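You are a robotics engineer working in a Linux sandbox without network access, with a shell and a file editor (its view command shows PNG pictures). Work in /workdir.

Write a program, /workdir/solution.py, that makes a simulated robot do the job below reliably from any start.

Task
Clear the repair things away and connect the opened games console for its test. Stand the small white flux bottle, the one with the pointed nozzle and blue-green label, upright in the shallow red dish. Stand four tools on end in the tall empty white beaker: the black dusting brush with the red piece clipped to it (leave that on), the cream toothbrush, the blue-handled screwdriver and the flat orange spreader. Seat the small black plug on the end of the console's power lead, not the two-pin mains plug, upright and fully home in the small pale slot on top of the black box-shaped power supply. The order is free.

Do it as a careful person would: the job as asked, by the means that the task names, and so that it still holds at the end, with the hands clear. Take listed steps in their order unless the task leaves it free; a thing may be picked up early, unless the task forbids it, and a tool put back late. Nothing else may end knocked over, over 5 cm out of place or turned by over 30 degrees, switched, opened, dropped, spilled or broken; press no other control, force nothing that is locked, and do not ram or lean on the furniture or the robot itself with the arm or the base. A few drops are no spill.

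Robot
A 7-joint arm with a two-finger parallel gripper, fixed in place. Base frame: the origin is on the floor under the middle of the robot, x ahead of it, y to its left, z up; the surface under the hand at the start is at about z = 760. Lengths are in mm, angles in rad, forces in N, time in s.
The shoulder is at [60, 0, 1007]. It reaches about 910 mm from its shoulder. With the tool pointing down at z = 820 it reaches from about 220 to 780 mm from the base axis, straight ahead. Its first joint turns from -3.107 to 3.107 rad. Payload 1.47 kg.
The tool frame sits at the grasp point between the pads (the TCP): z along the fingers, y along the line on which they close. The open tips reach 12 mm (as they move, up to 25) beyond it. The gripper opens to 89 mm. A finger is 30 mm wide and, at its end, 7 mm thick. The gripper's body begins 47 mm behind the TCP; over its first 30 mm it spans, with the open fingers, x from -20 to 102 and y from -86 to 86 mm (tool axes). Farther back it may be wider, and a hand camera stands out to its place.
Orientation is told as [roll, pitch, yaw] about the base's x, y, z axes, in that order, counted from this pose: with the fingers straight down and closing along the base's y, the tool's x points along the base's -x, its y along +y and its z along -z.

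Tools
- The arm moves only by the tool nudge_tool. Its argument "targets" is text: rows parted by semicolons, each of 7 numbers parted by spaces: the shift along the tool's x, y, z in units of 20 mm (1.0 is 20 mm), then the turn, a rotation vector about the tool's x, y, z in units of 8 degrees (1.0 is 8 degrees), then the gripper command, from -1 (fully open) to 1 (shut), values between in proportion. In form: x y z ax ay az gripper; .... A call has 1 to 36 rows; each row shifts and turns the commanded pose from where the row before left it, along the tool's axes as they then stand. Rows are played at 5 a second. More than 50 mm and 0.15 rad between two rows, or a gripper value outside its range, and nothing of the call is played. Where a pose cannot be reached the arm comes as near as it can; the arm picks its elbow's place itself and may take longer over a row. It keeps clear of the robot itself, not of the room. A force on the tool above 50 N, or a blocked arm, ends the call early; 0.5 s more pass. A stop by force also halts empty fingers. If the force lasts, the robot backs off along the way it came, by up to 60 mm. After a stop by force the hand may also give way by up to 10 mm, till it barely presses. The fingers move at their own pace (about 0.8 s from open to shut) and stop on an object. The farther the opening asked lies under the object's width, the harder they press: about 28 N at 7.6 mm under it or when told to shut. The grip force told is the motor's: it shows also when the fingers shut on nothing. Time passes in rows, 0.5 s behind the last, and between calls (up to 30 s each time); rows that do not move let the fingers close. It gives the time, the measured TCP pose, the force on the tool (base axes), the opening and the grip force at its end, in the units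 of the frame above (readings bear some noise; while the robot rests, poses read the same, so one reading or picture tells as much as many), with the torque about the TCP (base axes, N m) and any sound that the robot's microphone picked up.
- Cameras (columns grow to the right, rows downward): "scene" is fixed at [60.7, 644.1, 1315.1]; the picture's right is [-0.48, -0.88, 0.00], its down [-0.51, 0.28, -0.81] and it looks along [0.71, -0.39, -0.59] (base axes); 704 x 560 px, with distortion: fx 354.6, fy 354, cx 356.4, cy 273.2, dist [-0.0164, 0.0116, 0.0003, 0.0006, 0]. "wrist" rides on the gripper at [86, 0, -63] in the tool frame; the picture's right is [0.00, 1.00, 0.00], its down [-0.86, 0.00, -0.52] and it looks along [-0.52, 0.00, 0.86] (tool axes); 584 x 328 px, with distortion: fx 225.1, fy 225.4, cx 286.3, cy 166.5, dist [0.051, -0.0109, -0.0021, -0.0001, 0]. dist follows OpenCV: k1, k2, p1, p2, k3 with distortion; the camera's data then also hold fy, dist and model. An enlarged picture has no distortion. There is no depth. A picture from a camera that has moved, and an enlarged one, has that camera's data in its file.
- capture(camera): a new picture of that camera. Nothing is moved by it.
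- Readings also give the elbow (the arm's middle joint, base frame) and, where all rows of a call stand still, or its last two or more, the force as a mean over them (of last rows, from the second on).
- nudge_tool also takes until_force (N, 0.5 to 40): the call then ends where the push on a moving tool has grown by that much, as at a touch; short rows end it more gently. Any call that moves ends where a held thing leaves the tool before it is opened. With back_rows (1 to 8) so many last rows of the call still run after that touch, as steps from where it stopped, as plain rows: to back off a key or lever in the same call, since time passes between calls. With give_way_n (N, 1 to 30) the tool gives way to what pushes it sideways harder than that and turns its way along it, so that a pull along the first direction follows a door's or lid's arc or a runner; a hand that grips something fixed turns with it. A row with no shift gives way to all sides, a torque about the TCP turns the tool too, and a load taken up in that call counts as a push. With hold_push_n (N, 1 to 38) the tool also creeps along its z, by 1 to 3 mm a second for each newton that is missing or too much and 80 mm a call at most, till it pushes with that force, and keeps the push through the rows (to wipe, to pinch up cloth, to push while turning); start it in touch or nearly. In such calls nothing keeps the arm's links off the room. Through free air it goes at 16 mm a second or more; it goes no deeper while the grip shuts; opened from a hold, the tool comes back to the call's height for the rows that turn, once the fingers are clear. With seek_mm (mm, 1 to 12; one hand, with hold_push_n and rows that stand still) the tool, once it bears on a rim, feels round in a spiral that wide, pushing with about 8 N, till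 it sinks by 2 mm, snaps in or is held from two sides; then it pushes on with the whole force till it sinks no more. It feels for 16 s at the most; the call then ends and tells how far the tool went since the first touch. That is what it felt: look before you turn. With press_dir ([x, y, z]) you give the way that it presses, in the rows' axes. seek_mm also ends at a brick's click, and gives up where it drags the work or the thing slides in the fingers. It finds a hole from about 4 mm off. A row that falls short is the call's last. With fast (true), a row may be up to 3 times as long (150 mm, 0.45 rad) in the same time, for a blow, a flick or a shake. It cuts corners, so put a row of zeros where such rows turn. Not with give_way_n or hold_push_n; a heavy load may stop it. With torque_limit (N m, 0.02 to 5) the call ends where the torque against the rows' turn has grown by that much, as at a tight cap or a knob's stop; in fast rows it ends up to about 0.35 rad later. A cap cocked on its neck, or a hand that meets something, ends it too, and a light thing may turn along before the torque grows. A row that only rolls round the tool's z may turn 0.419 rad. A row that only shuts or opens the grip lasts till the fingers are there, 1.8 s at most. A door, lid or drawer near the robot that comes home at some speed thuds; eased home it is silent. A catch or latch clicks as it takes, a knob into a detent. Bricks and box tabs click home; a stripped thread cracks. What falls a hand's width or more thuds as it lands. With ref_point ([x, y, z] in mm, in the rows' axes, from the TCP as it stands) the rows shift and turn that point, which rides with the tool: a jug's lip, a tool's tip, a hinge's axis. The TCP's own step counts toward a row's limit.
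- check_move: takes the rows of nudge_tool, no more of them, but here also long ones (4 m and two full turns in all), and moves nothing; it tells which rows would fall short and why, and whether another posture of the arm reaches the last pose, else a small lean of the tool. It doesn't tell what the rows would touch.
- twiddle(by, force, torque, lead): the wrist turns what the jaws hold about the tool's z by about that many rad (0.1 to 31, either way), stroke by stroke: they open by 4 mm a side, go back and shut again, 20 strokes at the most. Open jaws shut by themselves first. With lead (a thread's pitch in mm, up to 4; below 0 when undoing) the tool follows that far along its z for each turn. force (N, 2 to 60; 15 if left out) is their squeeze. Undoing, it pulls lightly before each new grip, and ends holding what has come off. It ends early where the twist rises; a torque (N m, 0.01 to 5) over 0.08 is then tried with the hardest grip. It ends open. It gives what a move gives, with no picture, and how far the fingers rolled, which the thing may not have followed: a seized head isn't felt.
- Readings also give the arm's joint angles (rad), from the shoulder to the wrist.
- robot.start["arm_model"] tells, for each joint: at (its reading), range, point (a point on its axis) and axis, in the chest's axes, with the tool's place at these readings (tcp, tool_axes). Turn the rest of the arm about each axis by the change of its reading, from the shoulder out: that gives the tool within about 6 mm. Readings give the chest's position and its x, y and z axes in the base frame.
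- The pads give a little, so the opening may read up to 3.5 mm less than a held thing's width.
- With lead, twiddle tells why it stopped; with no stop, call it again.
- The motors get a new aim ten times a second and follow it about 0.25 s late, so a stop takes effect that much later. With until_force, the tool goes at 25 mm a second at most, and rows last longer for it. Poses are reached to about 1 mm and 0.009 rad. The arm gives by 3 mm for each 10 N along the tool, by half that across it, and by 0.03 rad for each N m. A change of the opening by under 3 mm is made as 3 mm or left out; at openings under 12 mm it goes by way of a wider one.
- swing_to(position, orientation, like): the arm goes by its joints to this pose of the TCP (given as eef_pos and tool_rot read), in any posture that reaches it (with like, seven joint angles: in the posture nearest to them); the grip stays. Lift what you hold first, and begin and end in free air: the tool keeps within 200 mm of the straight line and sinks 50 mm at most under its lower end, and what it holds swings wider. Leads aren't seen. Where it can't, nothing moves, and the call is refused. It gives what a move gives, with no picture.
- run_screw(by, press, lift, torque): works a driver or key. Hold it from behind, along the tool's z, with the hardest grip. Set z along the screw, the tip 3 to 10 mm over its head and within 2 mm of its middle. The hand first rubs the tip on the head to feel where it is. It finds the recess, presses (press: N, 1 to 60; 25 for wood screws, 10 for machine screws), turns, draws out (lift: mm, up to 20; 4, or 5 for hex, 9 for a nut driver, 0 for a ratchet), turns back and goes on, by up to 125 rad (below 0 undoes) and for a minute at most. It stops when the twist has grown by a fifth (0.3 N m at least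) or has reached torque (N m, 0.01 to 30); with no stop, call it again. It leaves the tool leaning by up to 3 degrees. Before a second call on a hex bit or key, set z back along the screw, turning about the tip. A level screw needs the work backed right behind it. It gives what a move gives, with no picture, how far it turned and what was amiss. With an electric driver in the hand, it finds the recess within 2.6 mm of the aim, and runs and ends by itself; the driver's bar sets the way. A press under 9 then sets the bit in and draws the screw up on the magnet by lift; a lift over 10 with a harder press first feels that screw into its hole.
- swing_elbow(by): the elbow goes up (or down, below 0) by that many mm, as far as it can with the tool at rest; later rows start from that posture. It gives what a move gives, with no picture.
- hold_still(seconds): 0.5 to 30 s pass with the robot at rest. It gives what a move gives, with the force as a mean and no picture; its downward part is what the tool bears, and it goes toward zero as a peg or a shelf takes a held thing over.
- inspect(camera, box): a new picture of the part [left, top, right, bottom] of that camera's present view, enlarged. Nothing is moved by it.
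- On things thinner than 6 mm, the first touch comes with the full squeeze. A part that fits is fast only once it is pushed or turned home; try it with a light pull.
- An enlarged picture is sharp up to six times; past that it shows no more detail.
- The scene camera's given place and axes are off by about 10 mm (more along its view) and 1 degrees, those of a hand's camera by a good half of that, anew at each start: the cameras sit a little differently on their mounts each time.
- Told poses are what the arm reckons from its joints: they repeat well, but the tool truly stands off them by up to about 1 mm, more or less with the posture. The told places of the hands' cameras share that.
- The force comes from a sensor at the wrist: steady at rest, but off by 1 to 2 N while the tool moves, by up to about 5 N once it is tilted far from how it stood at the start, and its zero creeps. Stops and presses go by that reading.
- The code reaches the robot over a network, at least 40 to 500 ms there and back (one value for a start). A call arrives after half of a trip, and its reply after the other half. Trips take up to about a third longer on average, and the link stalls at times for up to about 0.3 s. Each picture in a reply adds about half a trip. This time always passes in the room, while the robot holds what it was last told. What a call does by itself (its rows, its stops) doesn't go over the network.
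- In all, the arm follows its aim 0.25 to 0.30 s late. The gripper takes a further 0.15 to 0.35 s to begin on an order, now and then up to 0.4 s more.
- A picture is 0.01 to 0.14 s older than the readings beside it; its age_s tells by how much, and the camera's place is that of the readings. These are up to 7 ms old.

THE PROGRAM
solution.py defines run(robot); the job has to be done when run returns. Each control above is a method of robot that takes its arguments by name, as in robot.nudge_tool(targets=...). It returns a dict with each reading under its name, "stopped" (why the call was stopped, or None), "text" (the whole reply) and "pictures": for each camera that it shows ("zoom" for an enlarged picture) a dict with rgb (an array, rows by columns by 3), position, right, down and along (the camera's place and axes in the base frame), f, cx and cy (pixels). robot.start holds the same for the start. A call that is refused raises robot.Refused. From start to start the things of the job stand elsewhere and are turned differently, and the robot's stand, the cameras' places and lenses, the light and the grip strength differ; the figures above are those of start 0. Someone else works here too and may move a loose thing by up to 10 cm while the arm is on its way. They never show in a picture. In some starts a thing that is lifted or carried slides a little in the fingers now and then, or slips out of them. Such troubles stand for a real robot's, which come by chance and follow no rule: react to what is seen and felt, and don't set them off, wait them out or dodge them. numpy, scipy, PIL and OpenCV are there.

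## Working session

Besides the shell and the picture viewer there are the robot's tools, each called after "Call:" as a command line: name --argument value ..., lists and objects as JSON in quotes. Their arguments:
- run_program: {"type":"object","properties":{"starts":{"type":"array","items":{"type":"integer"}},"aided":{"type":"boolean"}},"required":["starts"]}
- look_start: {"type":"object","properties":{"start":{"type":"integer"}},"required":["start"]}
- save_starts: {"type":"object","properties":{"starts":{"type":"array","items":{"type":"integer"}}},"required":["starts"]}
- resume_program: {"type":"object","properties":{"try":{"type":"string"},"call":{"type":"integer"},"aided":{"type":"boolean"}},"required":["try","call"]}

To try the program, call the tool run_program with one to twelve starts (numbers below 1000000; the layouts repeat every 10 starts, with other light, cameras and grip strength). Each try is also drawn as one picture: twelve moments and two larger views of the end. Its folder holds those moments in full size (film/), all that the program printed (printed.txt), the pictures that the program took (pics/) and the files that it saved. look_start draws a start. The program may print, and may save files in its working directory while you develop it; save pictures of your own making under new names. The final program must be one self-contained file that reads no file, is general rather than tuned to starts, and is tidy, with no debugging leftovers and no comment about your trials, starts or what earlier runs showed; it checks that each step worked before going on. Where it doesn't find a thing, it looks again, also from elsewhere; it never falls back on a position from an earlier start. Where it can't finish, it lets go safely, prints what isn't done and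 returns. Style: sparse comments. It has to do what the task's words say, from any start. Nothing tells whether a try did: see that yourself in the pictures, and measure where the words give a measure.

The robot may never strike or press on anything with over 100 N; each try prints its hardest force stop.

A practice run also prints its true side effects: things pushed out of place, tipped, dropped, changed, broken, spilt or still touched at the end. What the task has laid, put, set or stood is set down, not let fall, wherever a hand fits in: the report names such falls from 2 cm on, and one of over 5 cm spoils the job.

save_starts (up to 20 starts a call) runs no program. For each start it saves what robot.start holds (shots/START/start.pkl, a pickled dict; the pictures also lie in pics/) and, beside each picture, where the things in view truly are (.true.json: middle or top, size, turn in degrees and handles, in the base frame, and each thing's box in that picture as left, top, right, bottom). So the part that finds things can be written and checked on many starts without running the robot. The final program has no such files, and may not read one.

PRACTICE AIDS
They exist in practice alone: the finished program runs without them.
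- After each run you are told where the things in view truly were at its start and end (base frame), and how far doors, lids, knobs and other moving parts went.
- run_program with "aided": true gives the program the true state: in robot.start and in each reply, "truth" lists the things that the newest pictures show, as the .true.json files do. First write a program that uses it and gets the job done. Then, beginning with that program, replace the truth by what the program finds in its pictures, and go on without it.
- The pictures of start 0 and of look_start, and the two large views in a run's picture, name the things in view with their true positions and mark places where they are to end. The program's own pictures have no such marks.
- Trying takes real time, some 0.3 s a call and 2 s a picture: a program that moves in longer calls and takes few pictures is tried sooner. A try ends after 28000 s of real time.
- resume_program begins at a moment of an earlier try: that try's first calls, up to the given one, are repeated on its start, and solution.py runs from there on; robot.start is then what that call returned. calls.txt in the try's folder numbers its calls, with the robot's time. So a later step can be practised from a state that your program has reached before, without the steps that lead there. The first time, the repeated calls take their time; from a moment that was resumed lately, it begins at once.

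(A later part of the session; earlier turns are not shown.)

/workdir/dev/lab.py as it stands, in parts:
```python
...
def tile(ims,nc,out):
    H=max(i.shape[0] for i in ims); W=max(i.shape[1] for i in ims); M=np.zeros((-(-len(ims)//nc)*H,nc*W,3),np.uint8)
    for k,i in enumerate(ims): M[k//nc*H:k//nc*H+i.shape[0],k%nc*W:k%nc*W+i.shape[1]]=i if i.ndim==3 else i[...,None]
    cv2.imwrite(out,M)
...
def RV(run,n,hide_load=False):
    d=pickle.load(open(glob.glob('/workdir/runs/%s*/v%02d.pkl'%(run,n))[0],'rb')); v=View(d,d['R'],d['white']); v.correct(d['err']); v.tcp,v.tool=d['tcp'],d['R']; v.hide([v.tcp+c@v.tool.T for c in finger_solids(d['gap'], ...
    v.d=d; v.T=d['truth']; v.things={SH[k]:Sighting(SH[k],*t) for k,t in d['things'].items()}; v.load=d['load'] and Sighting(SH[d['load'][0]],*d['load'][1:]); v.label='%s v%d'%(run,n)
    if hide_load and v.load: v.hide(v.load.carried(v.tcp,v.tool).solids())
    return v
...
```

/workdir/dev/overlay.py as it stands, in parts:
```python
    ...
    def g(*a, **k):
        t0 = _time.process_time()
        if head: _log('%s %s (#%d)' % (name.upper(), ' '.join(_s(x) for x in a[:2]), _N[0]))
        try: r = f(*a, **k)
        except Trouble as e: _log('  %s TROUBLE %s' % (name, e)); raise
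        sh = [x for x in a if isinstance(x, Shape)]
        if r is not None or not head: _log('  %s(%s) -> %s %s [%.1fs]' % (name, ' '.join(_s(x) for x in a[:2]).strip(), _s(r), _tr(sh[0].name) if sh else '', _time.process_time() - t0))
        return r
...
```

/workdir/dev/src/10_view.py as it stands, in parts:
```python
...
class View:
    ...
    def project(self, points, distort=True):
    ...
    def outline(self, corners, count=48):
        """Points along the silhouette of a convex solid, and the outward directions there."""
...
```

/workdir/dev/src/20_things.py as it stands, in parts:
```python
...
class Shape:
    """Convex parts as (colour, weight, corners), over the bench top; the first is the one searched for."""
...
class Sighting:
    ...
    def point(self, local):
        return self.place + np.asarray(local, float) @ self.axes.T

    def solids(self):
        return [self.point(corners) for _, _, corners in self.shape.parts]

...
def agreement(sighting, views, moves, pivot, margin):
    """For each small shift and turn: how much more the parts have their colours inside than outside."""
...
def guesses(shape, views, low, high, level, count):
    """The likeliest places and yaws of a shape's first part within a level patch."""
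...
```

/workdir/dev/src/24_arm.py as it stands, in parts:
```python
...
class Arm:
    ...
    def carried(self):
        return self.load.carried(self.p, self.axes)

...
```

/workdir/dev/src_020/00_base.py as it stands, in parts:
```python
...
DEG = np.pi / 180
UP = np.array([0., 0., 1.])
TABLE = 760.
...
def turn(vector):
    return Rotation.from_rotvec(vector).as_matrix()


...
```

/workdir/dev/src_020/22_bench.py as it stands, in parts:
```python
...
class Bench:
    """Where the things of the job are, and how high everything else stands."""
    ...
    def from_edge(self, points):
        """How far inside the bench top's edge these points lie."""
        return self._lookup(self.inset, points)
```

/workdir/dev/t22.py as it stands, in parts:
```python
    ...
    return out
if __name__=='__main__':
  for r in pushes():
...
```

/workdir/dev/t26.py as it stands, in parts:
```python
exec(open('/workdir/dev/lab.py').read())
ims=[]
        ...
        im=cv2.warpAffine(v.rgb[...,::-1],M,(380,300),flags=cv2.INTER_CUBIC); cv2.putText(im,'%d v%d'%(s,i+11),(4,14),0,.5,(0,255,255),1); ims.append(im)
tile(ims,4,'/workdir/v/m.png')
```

Call:
run_program --starts '[50,51,52,53,54,55,56,57,58,59]' --aided true

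```text
start 50: the program ran to its end; ended at 162 s after 90 calls; force stops 0; side effects: none; picture: runs/025_start50/film.png
truly, at the start (base frame, mm): flux bottle middle [560.0, 663.0, 803.0], turned -145.0 degrees; screw dish top [740.0, 110.0, 764.0], turned -90.0 degrees; dusting brush middle [868.0, 241.0, 769.0], turned -81.0 degrees; water beaker middle [460.0, 138.0, 825.0], turned -8.0 degrees; toothbrush middle [349.0, 53.0, 767.0], turned -104.0 degrees; torx screwdriver middle [401.0, 537.0, 767.0], turned -45.0 degrees; paste spreader middle [378.0, 388.0, 764.0], turned -8.0 degrees; console lead plug middle [738.0, 277.0, 771.0], turned -89.0 degrees; console power supply middle [610.0, 255.0, 784.0], turned 180.0 degrees; alcohol bottle cap middle [574.0, 472.0, 924.0], turned -89.0 degrees; 12 V key middle [570.0, 258.0, 810.0], slid to -0.0 (shut 0.0, open 2.0); isopropyl alcohol bottle middle [574.0, 472.0, 844.0], turned -89.0 degrees
truly, at the end (base frame, mm): flux bottle middle [560.0, 663.0, 803.0], turned -145.0 degrees; screw dish top [740.0, 110.0, 764.0], turned -90.0 degrees; dusting brush middle [868.0, 241.0, 769.0], turned -81.0 degrees; water beaker middle [460.0, 138.0, 825.0], turned -8.0 degrees; toothbrush middle [362.0, 23.0, 767.0], turned -88.0 degrees; torx screwdriver middle [489.0, 349.0, 767.0], turned -90.0 degrees; paste spreader middle [365.0, 373.0, 764.0], turned -11.0 degrees; console lead plug middle [738.0, 277.0, 771.0], turned -89.0 degrees; console power supply middle [610.0, 255.0, 784.0], turned 180.0 degrees
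truly, parts that move: 12 V key slides from 0 (shut) to 2 (open) mm: -0 at the start, -0 to -0 on the way, -0 at the end; resistor box lid turns from 0 (shut) to 105 (open) degrees: -0 at the start, -0 to -0 on the way, -0 at the end; cooling fan rotor turns from 0 (shut) to 360 (open) degrees: -0 at the start, -0 to -0 on the way, -0 at the end; soldering station power key slides from 0 (shut) to 2 (open) mm: -0 at the start, -0 to -0 on the way, -0 at the end; temperature dial turns from -120 (shut) to 120 (open) degrees: -120 at the start, -120 to -120 on the way, -120 at the end; brass wool slides from 0 (shut) to 12 (open) mm: -0 at the start, -0 to -0 on the way, -0 at the end
Trouble: the spreader slipped out of the fingers.
Trouble: the screwdriver slipped out of the fingers.
Trouble: the toothbrush slipped out of the fingers.

start 51: the program ran to its end; ended at 148 s after 93 calls; force stops 0; side effects: none; picture: runs/025_start51/film.png
truly, at the start (base frame, mm): flux bottle middle [543.0, 535.0, 803.0], turned -104.0 degrees; screw dish top [690.0, -90.0, 764.0], turned -90.0 degrees; dusting brush middle [818.0, 41.0, 769.0], turned -81.0 degrees; water beaker middle [402.0, -281.0, 825.0], turned 127.0 degrees; toothbrush middle [318.0, 20.0, 767.0], turned 154.0 degrees; torx screwdriver middle [447.0, 290.0, 767.0], turned -109.0 degrees; paste spreader middle [394.0, -136.0, 764.0], turned 18.0 degrees; console lead plug middle [688.0, 77.0, 771.0], turned -89.0 degrees; console power supply middle [560.0, 55.0, 784.0], turned 180.0 degrees; 12 V key middle [520.0, 58.0, 810.0], slid to -0.0 (shut 0.0, open 2.0); soldering station power key middle [640.0, -172.0, 846.0], slid to -0.0 (shut 0.0, open 2.0); soldering iron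 lead middle [530.0, -206.0, 769.0]; alcohol bottle cap middle [524.0, 272.0, 924.0], turned -89.0 degrees; practice board middle [605.0, -45.0, 770.0], turned -90.0 degrees; temperature dial middle [682.0, -224.0, 853.0], turned to -120.0 degrees (shut -120.0, open 120.0)
truly, at the end (base frame, mm): flux bottle middle [543.0, 535.0, 803.0], turned -104.0 degrees; screw dish top [690.0, -90.0, 764.0], turned -90.0 degrees; dusting brush middle [818.0, 41.0, 769.0], turned -81.0 degrees; water beaker middle [402.0, -281.0, 825.0], turned 127.0 degrees; toothbrush middle [379.0, -83.0, 767.0], turned 129.0 degrees; torx screwdriver middle [530.0, -46.0, 769.0], turned -103.0 degrees; paste spreader middle [339.0, -172.0, 764.0], turned 30.0 degrees; console lead plug middle [688.0, 77.0, 771.0], turned -89.0 degrees; console power supply middle [560.0, 55.0, 784.0], turned 180.0 degrees; alcohol bottle cap middle [524.0, 272.0, 924.0], turned -89.0 degrees
truly, parts that move: 12 V key slides from 0 (shut) to 2 (open) mm: -0 at the start, -0 to -0 on the way, -0 at the end; soldering station power key slides from 0 (shut) to 2 (open) mm: -0 at the start, -0 to -0 on the way, -0 at the end; temperature dial turns from -120 (shut) to 120 (open) degrees: -120 at the start, -120 to -120 on the way, -120 at the end; brass wool slides from 0 (shut) to 12 (open) mm: -0 at the start, -0 to -0 on the way, -0 at the end; cooling fan rotor turns from 0 (shut) to 360 (open) degrees: -0 at the start, -0 to -0 on the way, -0 at the end; resistor box lid turns from 0 (shut) to 105 (open) degrees: -0 at the start, -0 to -0 on the way, -0 at the end; near box latch turns from 0 (shut) to 90 (open) degrees: -0 at the start, -0 to -0 on the way, -0 at the end
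Trouble: the spreader slipped out of the fingers.
Trouble: the screwdriver slipped out of the fingers.
Trouble: the toothbrush slipped out of the fingers.

start 52: the program ran to its end; ended at 199 s after 115 calls; force stops 0; side effects: none; picture: runs/025_start52/film.png
truly, at the start (base frame, mm): flux bottle middle [373.0, 487.0, 803.0], turned -122.0 degrees; screw dish top [740.0, 60.0, 764.0], turned -90.0 degrees; dusting brush middle [868.0, 191.0, 769.0], turned -81.0 degrees; water beaker middle [358.0, -92.0, 825.0], turned -53.0 degrees; toothbrush middle [410.0, 155.0, 767.0], turned -90.0 degrees; torx screwdriver middle [373.0, 607.0, 767.0], turned 110.0 degrees; paste spreader middle [301.0, 346.0, 764.0], turned -87.0 degrees; console lead plug middle [738.0, 227.0, 771.0], turned -89.0 degrees; console power supply middle [610.0, 205.0, 784.0], turned 180.0 degrees; soldering iron lead middle [580.0, -56.0, 769.0]; soldering station power key middle [690.0, -22.0, 846.0], slid to -0.0 (shut 0.0, open 2.0); temperature dial middle [732.0, -74.0, 853.0], turned to -120.0 degrees (shut -120.0, open 120.0); soldering iron middle [707.0, -165.0, 800.0], turned 0.0 degrees; 12 V key middle [570.0, 208.0, 810.0], slid to -0.0 (shut 0.0, open 2.0)
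truly, at the end (base frame, mm): flux bottle middle [373.0, 487.0, 803.0], turned -122.0 degrees; screw dish top [740.0, 60.0, 764.0], turned -90.0 degrees; dusting brush middle [868.0, 191.0, 769.0], turned -81.0 degrees; water beaker middle [358.0, -92.0, 825.0], turned -53.0 degrees; toothbrush middle [448.0, 113.0, 774.0], turned -86.0 degrees; torx screwdriver middle [441.0, 133.0, 767.0], turned -161.0 degrees; paste spreader middle [346.0, 346.0, 764.0], turned -57.0 degrees; console lead plug middle [738.0, 227.0, 771.0], turned -89.0 degrees; console power supply middle [610.0, 205.0, 784.0], turned 180.0 degrees; brass wool middle [670.0, -260.0, 782.0], slid to -0.0 (shut 0.0, open 12.0); soldering iron middle [707.0, -165.0, 800.0], turned 0.0 degrees; soldering iron lead middle [580.0, -56.0, 769.0]; brass wool tip cleaner middle [670.0, -260.0, 774.0], turned -90.0 degrees; soldering station power key middle [690.0, -22.0, 846.0], slid to -0.0 (shut 0.0, open 2.0); temperature dial middle [732.0, -74.0, 853.0], turned to -120.0 degrees (shut -120.0, open 120.0); soldering iron stand middle [700.0, -165.0, 783.0], turned -90.0 degrees
truly, parts that move: soldering station power key slides from 0 (shut) to 2 (open) mm: -0 at the start, -0 to -0 on the way, -0 at the end; temperature dial turns from -120 (shut) to 120 (open) degrees: -120 at the start, -120 to -120 on the way, -120 at the end; 12 V key slides from 0 (shut) to 2 (open) mm: -0 at the start, -0 to -0 on the way, -0 at the end; brass wool slides from 0 (shut) to 12 (open) mm: -0 at the start, -0 to -0 on the way, -0 at the end; cooling fan rotor turns from 0 (shut) to 360 (open) degrees: -0 at the start, -0 to -0 on the way, -0 at the end; resistor box lid turns from 0 (shut) to 105 (open)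 degrees: -0 at the start, -0 to -0 on the way, -0 at the end; near box latch turns from 0 (shut) to 90 (open) degrees: -0 at the start, -0 to -0 on the way, -0 at the end
Trouble: the spreader slipped out of the fingers.
Trouble: the screwdriver slipped out of the fingers.
Trouble: the toothbrush slipped out of the fingers.

start 53: the program ran to its end; ended at 147 s after 90 calls; force stops 0; side effects: toothbrush was dropped, not set down; picture: runs/025_start53/film.png
truly, at the start (base frame, mm): flux bottle middle [442.0, 741.0, 803.0], turned -156.0 degrees; screw dish top [690.0, 110.0, 764.0], turned -90.0 degrees; dusting brush middle [818.0, 241.0, 769.0], turned -81.0 degrees; water beaker middle [364.0, -119.0, 825.0], turned -103.0 degrees; toothbrush middle [366.0, 493.0, 767.0], turned 37.0 degrees; torx screwdriver middle [406.0, 348.0, 767.0], turned -75.0 degrees; paste spreader middle [289.0, 133.0, 764.0], turned -111.0 degrees; console lead plug middle [688.0, 277.0, 771.0], turned -89.0 degrees; console power supply middle [560.0, 255.0, 784.0], turned 180.0 degrees; alcohol bottle cap middle [524.0, 472.0, 924.0], turned -89.0 degrees; 12 V key middle [520.0, 258.0, 810.0], slid to -0.0 (shut 0.0, open 2.0)
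truly, at the end (base frame, mm): flux bottle middle [442.0, 741.0, 803.0], turned -156.0 degrees; screw dish top [690.0, 110.0, 764.0], turned -90.0 degrees; dusting brush middle [818.0, 241.0, 769.0], turned -81.0 degrees; water beaker middle [364.0, -119.0, 825.0], turned -103.0 degrees; toothbrush middle [451.0, 5.0, 767.0], turned -63.0 degrees; torx screwdriver middle [468.0, 130.0, 767.0], turned -94.0 degrees; paste spreader middle [353.0, 148.0, 764.0], turned -92.0 degrees; console lead plug middle [688.0, 277.0, 771.0], turned -89.0 degrees; console power supply middle [560.0, 255.0, 784.0], turned 180.0 degrees; brass wool middle [620.0, -210.0, 782.0], slid to -0.0 (shut 0.0, open 12.0); brass wool tip cleaner middle [620.0, -210.0, 774.0], turned -90.0 degrees; soldering iron middle [657.0, -115.0, 800.0], turned 0.0 degrees; temperature dial middle [682.0, -24.0, 853.0], turned to -120.0 degrees (shut -120.0, open 120.0); soldering iron stand middle [650.0, -115.0, 783.0], turned -90.0 degrees; soldering iron lead middle [530.0, -6.0, 769.0]; soldering station power key middle [640.0, 28.0, 846.0], slid to -0.0 (shut 0.0, open 2.0)
truly, parts that move: 12 V key slides from 0 (shut) to 2 (open) mm: -0 at the start, -0 to -0 on the way, -0 at the end; resistor box lid turns from 0 (shut) to 105 (open) degrees: -0 at the start, -0 to -0 on the way, -0 at the end; cooling fan rotor turns from 0 (shut) to 360 (open) degrees: -0 at the start, -0 to -0 on the way, -0 at the end; soldering station power key slides from 0 (shut) to 2 (open) mm: -0 at the start, -0 to -0 on the way, -0 at the end; temperature dial turns from -120 (shut) to 120 (open) degrees: -120 at the start, -120 to -120 on the way, -120 at the end; fume extractor key slides from 0 (shut) to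 2 (open) mm: -0 at the start, -0 to -0 on the way, -0 at the end; brass wool slides from 0 (shut) to 12 (open) mm: -0 at the start, -0 to -0 on the way, -0 at the end
Trouble: the spreader slipped out of the fingers.
Trouble: the screwdriver slipped out of the fingers.
Trouble: the toothbrush slipped out of the fingers.

start 54: the program ran to its end; ended at 191 s after 122 calls; force stops 0; side effects: blue driver was dropped, not set down; picture: runs/025_start54/film.png
truly, at the start (base frame, mm): flux bottle middle [505.0, 557.0, 803.0], turned 111.0 degrees; screw dish top [690.0, 110.0, 764.0], turned -90.0 degrees; dusting brush middle [818.0, 241.0, 769.0], turned -81.0 degrees; water beaker middle [371.0, 43.0, 825.0], turned 10.0 degrees; toothbrush middle [309.0, 340.0, 767.0], turned 162.0 degrees; torx screwdriver middle [420.0, 539.0, 767.0], turned -53.0 degrees; paste spreader middle [257.0, 131.0, 764.0], turned 79.0 degrees; console lead plug middle [688.0, 277.0, 771.0], turned -89.0 degrees; console power supply middle [560.0, 255.0, 784.0], turned 180.0 degrees; alcohol bottle cap middle [524.0, 472.0, 924.0], turned -89.0 degrees; 12 V key middle [520.0, 258.0, 810.0], slid to -0.0 (shut 0.0, open 2.0); isopropyl alcohol bottle middle [524.0, 472.0, 844.0], turned -89.0 degrees; flux bottle nozzle cap middle [505.0, 557.0, 857.0], turned 111.0 degrees
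truly, at the end (base frame, mm): flux bottle middle [505.0, 557.0, 803.0], turned 111.0 degrees; screw dish top [690.0, 110.0, 764.0], turned -90.0 degrees; dusting brush middle [818.0, 241.0, 769.0], turned -81.0 degrees; water beaker middle [371.0, 43.0, 825.0], turned 10.0 degrees; toothbrush middle [345.0, 219.0, 767.0], turned 164.0 degrees; torx screwdriver middle [414.0, 295.0, 767.0], turned -71.0 degrees; paste spreader middle [262.0, 69.0, 764.0], turned 80.0 degrees; console lead plug middle [688.0, 277.0, 771.0], turned -89.0 degrees; console power supply middle [560.0, 255.0, 784.0], turned 180.0 degrees; brass wool middle [620.0, -210.0, 782.0], slid to -0.0 (shut 0.0, open 12.0); brass wool tip cleaner middle [620.0, -210.0, 774.0], turned -90.0 degrees; soldering iron middle [657.0, -115.0, 800.0], turned 0.0 degrees; temperature dial middle [682.0, -24.0, 853.0], turned to -120.0 degrees (shut -120.0, open 120.0); soldering iron stand middle [650.0, -115.0, 783.0], turned -90.0 degrees; soldering iron lead middle [530.0, -6.0, 769.0]; soldering station power key middle [640.0, 28.0, 846.0], slid to -0.0 (shut 0.0, open 2.0)
truly, parts that move: 12 V key slides from 0 (shut) to 2 (open) mm: -0 at the start, -0 to -0 on the way, -0 at the end; resistor box lid turns from 0 (shut) to 105 (open) degrees: -0 at the start, -0 to -0 on the way, -0 at the end; cooling fan rotor turns from 0 (shut) to 360 (open) degrees: -0 at the start, -0 to -0 on the way, -0 at the end; soldering station power key slides from 0 (shut) to 2 (open) mm: -0 at the start, -0 to -0 on the way, -0 at the end; temperature dial turns from -120 (shut) to 120 (open) degrees: -120 at the start, -120 to -120 on the way, -120 at the end; brass wool slides from 0 (shut) to 12 (open) mm: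 -0 at the start, -0 to -0 on the way, -0 at the end; near box latch turns from 0 (shut) to 90 (open) degrees: -0 at the start, -0 to -0 on the way, -0 at the end
Trouble: the spreader slipped out of the fingers.
Trouble: the screwdriver slipped out of the fingers.
Trouble: the toothbrush slipped out of the fingers.

start 55: the program ran to its end; ended at 164 s after 87 calls; force stops 0; side effects: blue driver was dropped, not set down; picture: runs/025_start55/film.png
truly, at the start (base frame, mm): flux bottle middle [425.0, 401.0, 803.0], turned 120.0 degrees; screw dish top [690.0, 160.0, 764.0], turned -90.0 degrees; dusting brush middle [818.0, 291.0, 769.0], turned -81.0 degrees; water beaker middle [329.0, -84.0, 825.0], turned 106.0 degrees; toothbrush middle [313.0, 612.0, 767.0], turned 141.0 degrees; torx screwdriver middle [381.0, 760.0, 767.0], turned 145.0 degrees; paste spreader middle [298.0, 420.0, 764.0], turned -122.0 degrees; console lead plug middle [688.0, 327.0, 771.0], turned -89.0 degrees; console power supply middle [560.0, 305.0, 784.0], turned 180.0 degrees; soldering station power key middle [640.0, 78.0, 846.0], slid to -0.0 (shut 0.0, open 2.0); soldering iron lead middle [530.0, 44.0, 769.0]; temperature dial middle [682.0, 26.0, 853.0], turned to -120.0 degrees (shut -120.0, open 120.0); soldering iron middle [657.0, -65.0, 800.0], turned 0.0 degrees; soldering station middle [670.0, 50.0, 802.0], turned -90.0 degrees; brass wool middle [620.0, -160.0, 782.0], slid to -0.0 (shut 0.0, open 12.0); soldering iron stand middle [650.0, -65.0, 783.0], turned -90.0 degrees
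truly, at the end (base frame, mm): flux bottle middle [425.0, 401.0, 803.0], turned 120.0 degrees; screw dish top [690.0, 160.0, 764.0], turned -90.0 degrees; dusting brush middle [818.0, 291.0, 769.0], turned -81.0 degrees; water beaker middle [329.0, -84.0, 825.0], turned 106.0 degrees; toothbrush middle [368.0, 571.0, 767.0], turned 132.0 degrees; torx screwdriver middle [321.0, 120.0, 767.0], turned 77.0 degrees; paste spreader middle [337.0, 354.0, 767.0], turned -153.0 degrees; console lead plug middle [688.0, 327.0, 771.0], turned -89.0 degrees; console power supply middle [560.0, 305.0, 784.0], turned 180.0 degrees; brass wool middle [620.0, -160.0, 782.0], slid to -0.0 (shut 0.0, open 12.0); brass wool tip cleaner middle [620.0, -160.0, 774.0], turned -90.0 degrees; soldering iron middle [657.0, -65.0, 800.0], turned 0.0 degrees; soldering iron stand middle [650.0, -65.0, 783.0], turned -90.0 degrees; temperature dial middle [682.0, 26.0, 853.0], turned to -120.0 degrees (shut -120.0, open 120.0); soldering iron lead middle [530.0, 44.0, 769.0]; soldering station power key middle [640.0, 78.0, 846.0], slid to -0.0 (shut 0.0, open 2.0)
truly, parts that move: soldering station power key slides from 0 (shut) to 2 (open) mm: -0 at the start, -0 to -0 on the way, -0 at the end; temperature dial turns from -120 (shut) to 120 (open) degrees: -120 at the start, -120 to -120 on the way, -120 at the end; brass wool slides from 0 (shut) to 12 (open) mm: -0 at the start, -0 to -0 on the way, -0 at the end; fume extractor key slides from 0 (shut) to 2 (open) mm: -0 at the start, -0 to -0 on the way, -0 at the end; 12 V key slides from 0 (shut) to 2 (open) mm: -0 at the start, -0 to -0 on the way, -0 at the end; cooling fan rotor turns from 0 (shut) to 360 (open) degrees: -0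 at the start, -0 to -0 on the way, -0 at the end; resistor box lid turns from 0 (shut) to 105 (open) degrees: -0 at the start, -0 to -0 on the way, -0 at the end; near box latch turns from 0 (shut) to 90 (open) degrees: -0 at the start, -0 to -0 on the way, -0 at the end
Trouble: the spreader slipped out of the fingers.
Trouble: the screwdriver slipped out of the fingers.
Trouble: the toothbrush slipped out of the fingers.

start 56: the program ran to its end; ended at 150 s after 88 calls; force stops 0; side effects: none; picture: runs/025_start56/film.png
truly, at the start (base frame, mm): flux bottle middle [375.0, 545.0, 803.0], turned 111.0 degrees; screw dish top [690.0, 160.0, 764.0], turned -90.0 degrees; dusting brush middle [818.0, 291.0, 769.0], turned -81.0 degrees; water beaker middle [390.0, -61.0, 825.0], turned 47.0 degrees; toothbrush middle [285.0, 356.0, 767.0], turned 155.0 degrees; torx screwdriver middle [335.0, 715.0, 767.0], turned 142.0 degrees; paste spreader middle [411.0, 202.0, 764.0], turned 79.0 degrees; console lead plug middle [688.0, 327.0, 771.0], turned -89.0 degrees; console power supply middle [560.0, 305.0, 784.0], turned 180.0 degrees; alcohol bottle cap middle [524.0, 522.0, 924.0], turned -89.0 degrees; 12 V key middle [520.0, 308.0, 810.0], slid to -0.0 (shut 0.0, open 2.0); flux bottle nozzle cap middle [375.0, 545.0, 857.0], turned 111.0 degrees; isopropyl alcohol bottle middle [524.0, 522.0, 844.0], turned -89.0 degrees; console front cover middle [580.0, 501.0, 785.0], turned -90.0 degrees
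truly, at the end (base frame, mm): flux bottle middle [375.0, 545.0, 803.0], turned 111.0 degrees; screw dish top [690.0, 160.0, 764.0], turned -90.0 degrees; dusting brush middle [818.0, 291.0, 769.0], turned -81.0 degrees; water beaker middle [390.0, -61.0, 825.0], turned 47.0 degrees; toothbrush middle [336.0, 64.0, 767.0], turned 120.0 degrees; torx screwdriver middle [400.0, 556.0, 767.0], turned 123.0 degrees; paste spreader middle [416.0, 182.0, 764.0], turned 70.0 degrees; console lead plug middle [688.0, 327.0, 771.0], turned -89.0 degrees; console power supply middle [560.0, 305.0, 784.0], turned 180.0 degrees; brass wool middle [620.0, -160.0, 782.0], slid to -0.0 (shut 0.0, open 12.0); brass wool tip cleaner middle [620.0, -160.0, 774.0], turned -90.0 degrees; soldering iron middle [657.0, -65.0, 800.0], turned 0.0 degrees; soldering iron stand middle [650.0, -65.0, 783.0], turned -90.0 degrees; temperature dial middle [682.0, 26.0, 853.0], turned to -120.0 degrees (shut -120.0, open 120.0); soldering iron lead middle [530.0, 44.0, 769.0]; soldering station power key middle [640.0, 78.0, 846.0], slid to -0.0 (shut 0.0, open 2.0)
truly, parts that move: 12 V key slides from 0 (shut) to 2 (open) mm: -0 at the start, -0 to -0 on the way, -0 at the end; resistor box lid turns from 0 (shut) to 105 (open) degrees: -0 at the start, -0 to -0 on the way, -0 at the end; cooling fan rotor turns from 0 (shut) to 360 (open) degrees: -0 at the start, -0 to -0 on the way, -0 at the end; soldering station power key slides from 0 (shut) to 2 (open) mm: -0 at the start, -0 to -0 on the way, -0 at the end; temperature dial turns from -120 (shut) to 120 (open) degrees: -120 at the start, -120 to -120 on the way, -120 at the end; extractor rotor turns from 0 (shut) to 360 (open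) degrees: -0.3 at the start, -0.3 to -0.3 on the way, -0.3 at the end; brass wool slides from 0 (shut) to 12 (open) mm: -0 at the start, -0 to -0 on the way, -0 at the end; near box latch turns from 0 (shut) to 90 (open) degrees: -0 at the start, -0 to -0 on the way, -0 at the end
Trouble: the spreader slipped out of the fingers.
Trouble: the screwdriver slipped out of the fingers.
Trouble: the toothbrush slipped out of the fingers.

start 57: the program ran to its end; ended at 182 s after 109 calls; force stops 0; side effects: blue driver was dropped, not set down; picture: runs/025_start57/film.png
truly, at the start (base frame, mm): flux bottle middle [420.0, 344.0, 803.0], turned -152.0 degrees; screw dish top [690.0, 60.0, 764.0], turned -90.0 degrees; dusting brush middle [818.0, 191.0, 769.0], turned -81.0 degrees; water beaker middle [394.0, -167.0, 825.0], turned 83.0 degrees; toothbrush middle [339.0, 367.0, 767.0], turned 105.0 degrees; torx screwdriver middle [368.0, 595.0, 767.0], turned -123.0 degrees; paste spreader middle [400.0, 184.0, 764.0], turned -92.0 degrees; console lead plug middle [688.0, 227.0, 771.0], turned -89.0 degrees; console power supply middle [560.0, 205.0, 784.0], turned 180.0 degrees; soldering station power key middle [640.0, -22.0, 846.0], slid to -0.0 (shut 0.0, open 2.0); soldering iron lead middle [530.0, -56.0, 769.0]; 12 V key middle [520.0, 208.0, 810.0], slid to -0.0 (shut 0.0, open 2.0); temperature dial middle [682.0, -74.0, 853.0], turned to -120.0 degrees (shut -120.0, open 120.0); soldering station middle [670.0, -50.0, 802.0], turned -90.0 degrees; practice board middle [605.0, 105.0, 770.0], turned -90.0 degrees; soldering iron middle [657.0, -165.0, 800.0], turned 0.0 degrees
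truly, at the end (base frame, mm): flux bottle middle [420.0, 344.0, 803.0], turned -152.0 degrees; screw dish top [690.0, 60.0, 764.0], turned -90.0 degrees; dusting brush middle [818.0, 191.0, 769.0], turned -81.0 degrees; water beaker middle [394.0, -167.0, 825.0], turned 83.0 degrees; toothbrush middle [332.0, -79.0, 767.0], turned 83.0 degrees; torx screwdriver middle [453.0, 471.0, 767.0], turned 24.0 degrees; paste spreader middle [400.0, 138.0, 764.0], turned -92.0 degrees; console lead plug middle [688.0, 227.0, 771.0], turned -89.0 degrees; console power supply middle [560.0, 205.0, 784.0], turned 180.0 degrees; flux bottle nozzle cap middle [420.0, 344.0, 857.0], turned -152.0 degrees; alcohol bottle cap middle [524.0, 422.0, 924.0], turned -89.0 degrees; isopropyl alcohol bottle middle [524.0, 422.0, 844.0], turned -89.0 degrees
truly, parts that move: soldering station power key slides from 0 (shut) to 2 (open) mm: -0 at the start, -0 to -0 on the way, -0 at the end; 12 V key slides from 0 (shut) to 2 (open) mm: -0 at the start, -0 to -0 on the way, -0 at the end; temperature dial turns from -120 (shut) to 120 (open) degrees: -120 at the start, -120 to -120 on the way, -120 at the end; brass wool slides from 0 (shut) to 12 (open) mm: -0 at the start, -0 to -0 on the way, -0 at the end; cooling fan rotor turns from 0 (shut) to 360 (open) degrees: -0 at the start, -0 to -0 on the way, -0 at the end; resistor box lid turns from 0 (shut) to 105 (open) degrees: -0 at the start, -0 to -0 on the way, -0 at the end; near box latch turns from 0 (shut) to 90 (open) degrees: -0 at the start, -0 to -0 on the way, -0 at the end
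Trouble: the spreader slipped out of the fingers.
Trouble: the screwdriver slipped out of the fingers.
Trouble: the toothbrush slipped out of the fingers.

start 58: the program ran to its end; ended at 144 s after 89 calls; force stops 0; side effects: none; picture: runs/025_start58/film.png
truly, at the start (base frame, mm): flux bottle middle [394.0, 472.0, 803.0], turned -59.0 degrees; screw dish top [690.0, 110.0, 764.0], turned -90.0 degrees; dusting brush middle [818.0, 241.0, 769.0], turned -81.0 degrees; water beaker middle [298.0, -4.0, 825.0], turned -169.0 degrees; toothbrush middle [286.0, 418.0, 767.0], turned 110.0 degrees; torx screwdriver middle [443.0, 699.0, 767.0], turned 49.0 degrees; paste spreader middle [331.0, 239.0, 764.0], turned -146.0 degrees; console lead plug middle [688.0, 277.0, 771.0], turned -89.0 degrees; console power supply middle [560.0, 255.0, 784.0], turned 180.0 degrees; soldering station power key middle [640.0, 28.0, 846.0], slid to -0.0 (shut 0.0, open 2.0); temperature dial middle [682.0, -24.0, 853.0], turned to -120.0 degrees (shut -120.0, open 120.0)
truly, at the end (base frame, mm): flux bottle middle [394.0, 472.0, 803.0], turned -59.0 degrees; screw dish top [690.0, 110.0, 764.0], turned -90.0 degrees; dusting brush middle [818.0, 241.0, 769.0], turned -81.0 degrees; water beaker middle [298.0, -6.0, 825.0], turned -170.0 degrees; toothbrush middle [267.0, 130.0, 767.0], turned 113.0 degrees; torx screwdriver middle [421.0, 652.0, 767.0], turned 44.0 degrees; paste spreader middle [359.0, 228.0, 767.0], turned -178.0 degrees; console lead plug middle [688.0, 277.0, 771.0], turned -89.0 degrees; console power supply middle [560.0, 255.0, 784.0], turned 180.0 degrees; brass wool middle [620.0, -210.0, 782.0], slid to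 -0.0 (shut 0.0, open 12.0); brass wool tip cleaner middle [620.0, -210.0, 774.0], turned -90.0 degrees; soldering iron middle [657.0, -115.0, 800.0], turned 0.0 degrees; temperature dial middle [682.0, -24.0, 853.0], turned to -120.0 degrees (shut -120.0, open 120.0); soldering iron lead middle [530.0, -6.0, 769.0]; soldering iron stand middle [650.0, -115.0, 783.0], turned -90.0 degrees; soldering station power key middle [640.0, 28.0, 846.0], slid to -0.0 (shut 0.0, open 2.0)
truly, parts that move: soldering station power key slides from 0 (shut) to 2 (open) mm: -0 at the start, -0 to -0 on the way, -0 at the end; temperature dial turns from -120 (shut) to 120 (open) degrees: -120 at the start, -120 to -120 on the way, -120 at the end; 12 V key slides from 0 (shut) to 2 (open) mm: -0 at the start, -0 to -0 on the way, -0 at the end; resistor box lid turns from 0 (shut) to 105 (open) degrees: -0 at the start, -0 to -0 on the way, -0 at the end; near box latch turns from 0 (shut) to 90 (open) degrees: -0 at the start, -0 to -0 on the way, -0 at the end; cooling fan rotor turns from 0 (shut) to 360 (open) degrees: -0 at the start, -0 to -0 on the way, -0 at the end; brass wool slides from 0 (shut) to 12 (open) mm: -0 at the start, -0 to -0 on the way, -0 at the end
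Trouble: the spreader slipped out of the fingers.
Trouble: the screwdriver slipped out of the fingers.
Trouble: the toothbrush slipped out of the fingers.

start 59: the program ran to its end; ended at 190 s after 121 calls; force stops 0; side effects: none; picture: runs/025_start59/film.png
truly, at the start (base frame, mm): flux bottle middle [357.0, 640.0, 803.0], turned 113.0 degrees; screw dish top [690.0, 60.0, 764.0], turned -90.0 degrees; dusting brush middle [818.0, 191.0, 769.0], turned -81.0 degrees; water beaker middle [354.0, -125.0, 825.0], turned -86.0 degrees; toothbrush middle [268.0, 211.0, 767.0], turned -122.0 degrees; torx screwdriver middle [419.0, 496.0, 767.0], turned 132.0 degrees; paste spreader middle [308.0, 372.0, 764.0], turned 79.0 degrees; console lead plug middle [688.0, 227.0, 771.0], turned -89.0 degrees; console power supply middle [560.0, 205.0, 784.0], turned 180.0 degrees; alcohol bottle cap middle [524.0, 422.0, 924.0], turned -89.0 degrees; isopropyl alcohol bottle middle [524.0, 422.0, 844.0], turned -89.0 degrees; 12 V key middle [520.0, 208.0, 810.0], slid to -0.0 (shut 0.0, open 2.0); console front cover middle [580.0, 401.0, 785.0], turned -90.0 degrees; cooling fan rotor middle [675.0, 363.0, 813.0], turned to -0.0 degrees (shut 0.0, open 360.0); flux bottle nozzle cap middle [357.0, 640.0, 857.0], turned 113.0 degrees
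truly, at the end (base frame, mm): flux bottle middle [357.0, 640.0, 803.0], turned 113.0 degrees; screw dish top [690.0, 60.0, 764.0], turned -90.0 degrees; dusting brush middle [818.0, 191.0, 769.0], turned -81.0 degrees; water beaker middle [354.0, -125.0, 825.0], turned -86.0 degrees; toothbrush middle [291.0, 229.0, 767.0], turned -112.0 degrees; torx screwdriver middle [381.0, 153.0, 767.0], turned -53.0 degrees; paste spreader middle [447.0, 195.0, 784.0], turned 67.0 degrees; console lead plug middle [688.0, 227.0, 771.0], turned -89.0 degrees; console power supply middle [560.0, 205.0, 784.0], turned 180.0 degrees; soldering iron middle [657.0, -165.0, 800.0], turned 0.0 degrees; brass wool middle [620.0, -260.0, 782.0], slid to -0.0 (shut 0.0, open 12.0); brass wool tip cleaner middle [620.0, -260.0, 774.0], turned -90.0 degrees; temperature dial middle [682.0, -74.0, 853.0], turned to -120.0 degrees (shut -120.0, open 120.0); soldering iron lead middle [530.0, -56.0, 769.0]; soldering station power key middle [640.0, -22.0, 846.0], slid to -0.0 (shut 0.0, open 2.0); soldering iron stand middle [650.0, -165.0, 783.0], turned -90.0 degrees
truly, parts that move: 12 V key slides from 0 (shut) to 2 (open) mm: -0 at the start, -0 to -0 on the way, -0 at the end; cooling fan rotor turns from 0 (shut) to 360 (open) degrees: -0 at the start, -0 to -0 on the way, -0 at the end; resistor box lid turns from 0 (shut) to 105 (open) degrees: -0 at the start, -0 to -0 on the way, -0 at the end; soldering station power key slides from 0 (shut) to 2 (open) mm: -0 at the start, -0 to -0 on the way, -0 at the end; temperature dial turns from -120 (shut) to 120 (open) degrees: -120 at the start, -120 to -120 on the way, -120 at the end; brass wool slides from 0 (shut) to 12 (open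) mm: -0 at the start, -0 to -0 on the way, -0 at the end; near box latch turns from 0 (shut) to 90 (open) degrees: -0 at the start, -0 to -0 on the way, -0 at the end
Trouble: the spreader slipped out of the fingers.
Trouble: the screwdriver slipped out of the fingers.
Trouble: the toothbrush slipped out of the fingers.
```

```bash
cd /workdir; cp dev/solution_023.py solution.py; for s in 50 51 52 53 54 55 56 57 58 59; do d=runs/025_start$s; echo "== $s $(ls $d/v*.pkl | wc -l)"; tac $d/log.txt | grep -E "find\((spreader|screwdriver|toothbrush) \[7" | head -3 | sed -E 's/.*-> //; s/\[[0-9.]+s\]//' | cut -c1-170; done; ls runs | sed 's/_start.*//' | uniq -c | tail -12
```

```text
== 50 20
toothbrush@[363.6  21.7 760. ] yaw -88 pitch -0 sc 0.89 TRUE [362.0, 23.0, 767.0] yaw -88.0 tilt 0 z [760.0, 775.0] 
screwdriver@[489.8 352.1 760. ] yaw -90 pitch -0 sc 0.81 TRUE [489.0, 349.0, 767.0] yaw -90.0 tilt 0 z [760.0, 775.0] 
spreader@[366.4 374.  760. ] yaw -11 pitch -0 sc 0.63 TRUE [365.0, 373.0, 764.0] yaw -11.0 tilt 0 z [760.0, 769.0] 
== 51 20
toothbrush@[378.3 -81.4 760. ] yaw 128 pitch -0 sc 0.90 TRUE [379.0, -83.0, 767.0] yaw 129.0 tilt 0 z [760.0, 775.0] 
screwdriver@[530.7 -43.5 760. ] yaw -104 pitch -0 sc 0.88 TRUE [530.0, -46.0, 769.0] yaw -103.0 tilt 150 z [758.0, 779.0] 
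spreader@[ 340.  -172.5  760. ] yaw 30 pitch -0 sc 0.74 TRUE [339.0, -172.0, 764.0] yaw 30.0 tilt 0 z [760.0, 769.0] 
== 52 22
toothbrush@[449.1 113.5 760. ] yaw -87 pitch -0 sc 0.56 TRUE [448.0, 113.0, 774.0] yaw -86.0 tilt 170 z [752.0, 796.0] 
screwdriver@[444.1 133.8 760. ] yaw -161 pitch -0 sc 0.69 TRUE [441.0, 133.0, 767.0] yaw -161.0 tilt 0 z [760.0, 775.0] 
spreader@[346.1 348.7 760. ] yaw -56 pitch -0 sc 0.69 TRUE [346.0, 346.0, 764.0] yaw -57.0 tilt 180 z [760.0, 769.0] 
== 53 20
toothbrush@[451.3   3.8 760. ] yaw -63 pitch -0 sc 0.88 TRUE [451.0, 5.0, 767.0] yaw -63.0 tilt 0 z [760.0, 775.0] 
screwdriver@[468.7 132.6 760. ] yaw -95 pitch -0 sc 0.93 TRUE [468.0, 130.0, 767.0] yaw -94.0 tilt 0 z [760.0, 775.0] 
spreader@[352.8 145.1 760. ] yaw -92 pitch -0 sc 0.74 TRUE [353.0, 148.0, 764.0] yaw -92.0 tilt 180 z [760.0, 769.0] 
== 54 24
toothbrush@[345.1 219.1 760. ] yaw 163 pitch -0 sc 0.90 TRUE [345.0, 219.0, 767.0] yaw 164.0 tilt 0 z [760.0, 775.0] 
screwdriver@[414.1 298.5 760. ] yaw -71 pitch -0 sc 0.89 TRUE [414.0, 295.0, 767.0] yaw -71.0 tilt 120 z [756.0, 779.0] 
spreader@[261.9  70.2 760. ] yaw 79 pitch -0 sc 0.76 TRUE [262.0, 69.0, 764.0] yaw 80.0 tilt 0 z [760.0, 769.0] 
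== 55 20
toothbrush@[368.3 571.1 760. ] yaw 132 pitch -0 sc 0.83 TRUE [368.0, 571.0, 767.0] yaw 132.0 tilt 0 z [760.0, 775.0] 
screwdriver@[320.6 116.5 760. ] yaw 77 pitch -0 sc 0.94 TRUE [321.0, 120.0, 767.0] yaw 77.0 tilt 60 z [756.0, 779.0] 
spreader@[339.5 353.  760. ] yaw 27 pitch -0 sc 0.65 TRUE [337.0, 354.0, 767.0] yaw -153.0 tilt 106 z [758.0, 775.0] 
== 56 20
toothbrush@[337.4  65.1 760. ] yaw 119 pitch -0 sc 0.72 TRUE [336.0, 64.0, 767.0] yaw 120.0 tilt 0 z [760.0, 775.0] 
screwdriver@[403.7 553.4 760. ] yaw 123 pitch -0 sc 0.69 TRUE [400.0, 556.0, 767.0] yaw 123.0 tilt 120 z [756.0, 779.0] 
spreader@[417.4 182.2 760. ] yaw 71 pitch -0 sc 0.75 TRUE [416.0, 182.0, 764.0] yaw 70.0 tilt 0 z [760.0, 769.0] 
== 57 22
toothbrush@[332.6 -79.7 760. ] yaw 83 pitch -0 sc 0.71 TRUE [332.0, -79.0, 767.0] yaw 83.0 tilt 0 z [760.0, 775.0] 
screwdriver@[450.6 468.9 760. ] yaw 24 pitch -0 sc 0.70 TRUE [453.0, 471.0, 767.0] yaw 24.0 tilt 60 z [756.0, 779.0] 
spreader@[401.  134.8 760. ] yaw -92 pitch -0 sc 0.73 TRUE [400.0, 138.0, 764.0] yaw -92.0 tilt 0 z [760.0, 769.0] 
== 58 20
toothbrush@[267.7 131.1 760. ] yaw 113 pitch -0 sc 0.84 TRUE [267.0, 130.0, 767.0] yaw 113.0 tilt 0 z [760.0, 775.0] 
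screwdriver@[419.4 650.4 760. ] yaw 43 pitch -0 sc 0.87 TRUE [421.0, 652.0, 767.0] yaw 44.0 tilt 180 z [760.0, 775.0] 
spreader@[360.4 228.  760. ] yaw 5 pitch -0 sc 0.64 TRUE [359.0, 228.0, 767.0] yaw -178.0 tilt 106 z [758.0, 775.0] 
== 59 24
toothbrush@[290.3 227.5 760. ] yaw -112 pitch -0 sc 0.88 TRUE [291.0, 229.0, 767.0] yaw -112.0 tilt 0 z [760.0, 775.0] 
screwdriver@[379.  154.2 760. ] yaw -53 pitch -0 sc 0.82 TRUE [381.0, 153.0, 767.0] yaw -53.0 tilt 60 z [756.0, 779.0] 
None TRUE [447.0, 195.0, 784.0] yaw 67.0 tilt 158 z [760.0, 808.0] 
     10 014
      1 015
      1 016
      3 017
     10 018
      6 019
     10 020
      5 021
      6 022
     10 023
     10 024
     10 025
```

```bash
cd /workdir; nproc; cat > dev/t27.py <<'E'
exec(open('/workdir/dev/lab.py').read())
from multiprocessing import Pool
cv2.setNumThreads(1)
def last_views(run,s):
    n=len(glob.glob('/workdir/runs/%s_start%d/v*.pkl'%(run,s))); return [RV('%s_start%d'%(run,s),i) for i in range(n-6,n+1)]
def rolled(shape,roll):
    lie=Sighting(shape,np.zeros(3),turn([roll*DEG,0,0]))
    lie.place=-UP*np.vstack(lie.solids())[:,2].min()
    return lie,Shape(shape.name,[(c,w,lie.point(k)) for c,w,k in shape.parts],shape.round)
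def wander(s,views,steps,count=120,rng=np.random.default_rng(0)):
    corners=s.shape.parts[0][2]; pivot=corners.mean(0)
    allc=np.vstack([k for _,_,k in s.shape.parts])-pivot
    arm=np.array([np.linalg.norm(np.delete(allc,i,1),axis=1).max() for i in range(3)])
    for step in steps:
        r=rng.normal(size=(count,6))*(rng.random((count,6))<.6); r[0]=0
        moves=np.hstack([r[:,:3]*step,(r[:,3:]*step*2/np.maximum(arm,25))@s.axes.T])
        centre=s.point(pivot); sc=agreement(s,views,moves,centre,min(step,4)); b=sc.argmax()
        R=turn(moves[b,3:]); s=Sighting(s.shape,centre+moves[b,:3]+R@(s.place-centre),R@s.axes,sc[b])
    return s
def anyhow(shape,views,bench,rolls):
    starts=[]
    for roll,level in product(rolls,(0,25,50)):
        lie,sh=rolled(shape,roll)
        G=[g for g in guesses(sh,views,(150,-500),(1020,950),TABLE+level,12) if bench.from_edge(g.place[None])>0]
        starts+=[lie.carried(g.place,g.axes) for g in G]
    n=len(starts)
    for keep,steps in ((30,(6,)),(10,(6,5,4,4)),(4,(4,3,3,3,2,2)),(4,(2,2,1.5,1.5,1,1,.7,.7))):
        starts=sorted((wander(s,views,steps) for s in starts),key=lambda s:-s.score)[:keep]
    return starts,n
def job(a):
    run,s,shape,rolls,name=a; shape=globals()[shape]
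    V=last_views(run,s); b=Bench(); b.outline(V); t0=time.time()
    S,n=anyhow(shape,V,b,rolls); T=V[-1].T[name]; c=np.array(T['centre'],float)
    mid=lambda s:s.point((lambda k:(k.min(0)+k.max(0))/2)(np.vstack([k for _,_,k in s.shape.parts])))
    txt='%d n%d %.0fs tilt %d | '%(s,n,time.time()-t0,T['tilt'])+' | '.join('%.2f d%s t%.0f p%.0f'%(x.score,np.round(mid(x)-c).astype(int),np.arccos(x.axes[2,2])/DEG,np.arcsin(x.axes[2,0])/DEG) for x in S)
    ims=[]; sc=[np.linalg.norm(c-v.place)+(0 if (60<v.project(c)[0]<524) and (50<v.project(c)[1]<280) else 1e3) for v in V]
    for i in np.argsort(sc)[:2]:
        v=V[i]; px=v.project(c); M=np.array([[2.2,0,150-2.2*px[0]],[0,2.2,130-2.2*px[1]]])
        im=cv2.warpAffine(v.rgb[...,::-1],M,(300,260),flags=cv2.INTER_CUBIC)
        for k in S[0].solids(): cv2.polylines(im,[cv2.convexHull(np.round((v.project(k)*2.2+M[:,2])*8).astype(np.int32))],True,(0,255,0),1,cv2.LINE_AA,3)
        cv2.putText(im,'%d %.2f'%(s,S[0].score),(4,14),0,.5,(0,255,255),1); ims.append(im)
    return txt,ims
if __name__=='__main__':
    jobs=[('024',s,'BRUSH',(0,90,180,270),'dusting brush') for s in range(50,60)]
    R=Pool(4).map(job,jobs)
    for t,_ in R: print(t)
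    tile([i for _,ims in R for i in ims],6,'/workdir/v/m.png')
E
OMP_NUM_THREADS=1 OPENBLAS_NUM_THREADS=1 python3 dev/t27.py
```

```text
2
50 n236 26s tilt 156 | 0.59 d[1 0 1] t156 p-11 | 0.59 d[1 0 2] t156 p-10 | 0.50 d[ 7 -2 14] t24 p5 | 0.50 d[ 7 -2 14] t24 p5
51 n240 27s tilt 0 | 0.69 d[ 0 -1  3] t3 p2 | 0.55 d[0 0 4] t175 p4 | 0.41 d[-153  363   78] t96 p-11 | 0.41 d[-112  455  105] t87 p12
52 n252 28s tilt 173 | 0.63 d[ 0 -2  3] t171 p2 | 0.63 d[ 1 -1  5] t177 p3 | 0.50 d[ 4 -4 24] t25 p25 | 0.49 d[ 2 -1 12] t11 p11
53 n244 26s tilt 90 | 0.46 d[0 1 0] t86 p-20 | 0.46 d[0 1 0] t87 p-20 | 0.42 d[-2  5  0] t92 p-20 | 0.36 d[ 8  9 17] t92 p-2
54 n228 27s tilt 155 | 0.57 d[-1 -3  5] t153 p27 | 0.56 d[-1 -3  6] t156 p22 | 0.55 d[-1 -3  6] t156 p21 | 0.47 d[ 2 -6 -2] t16 p8
55 n244 27s tilt 14 | 0.53 d[-1 -1  3] t14 p13 | 0.53 d[-1 -1  3] t14 p13 | 0.45 d[-2  1  3] t166 p13 | 0.45 d[-1  1  2] t165 p13
56 n228 27s tilt 14 | 0.51 d[1 1 4] t4 p3 | 0.51 d[1 1 4] t6 p3 | 0.43 d[-2 -9 20] t155 p19 | 0.43 d[ 0 -2 11] t166 p10
57 n240 27s tilt 90 | 0.42 d[126 473  42] t66 p7 | 0.42 d[122 472  29] t113 p2 | 0.41 d[127 475  35] t67 p7 | 0.38 d[-4  2 -2] t89 p-22
58 n244 14s tilt 14 | 0.54 d[-2 -1  1] t12 p12 | 0.54 d[-2 -1  1] t12 p12 | 0.46 d[ 85 446  17] t144 p-14 | 0.41 d[ 20 471  38] t113 p-39
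59 n244 14s tilt 16 | 0.51 d[-1 -2  7] t14 p7 | 0.49 d[ -1  -3 -11] t15 p-13 | 0.44 d[-1 -4  8] t164 p9 | 0.44 d[-1 -5 11] t164 p12
```

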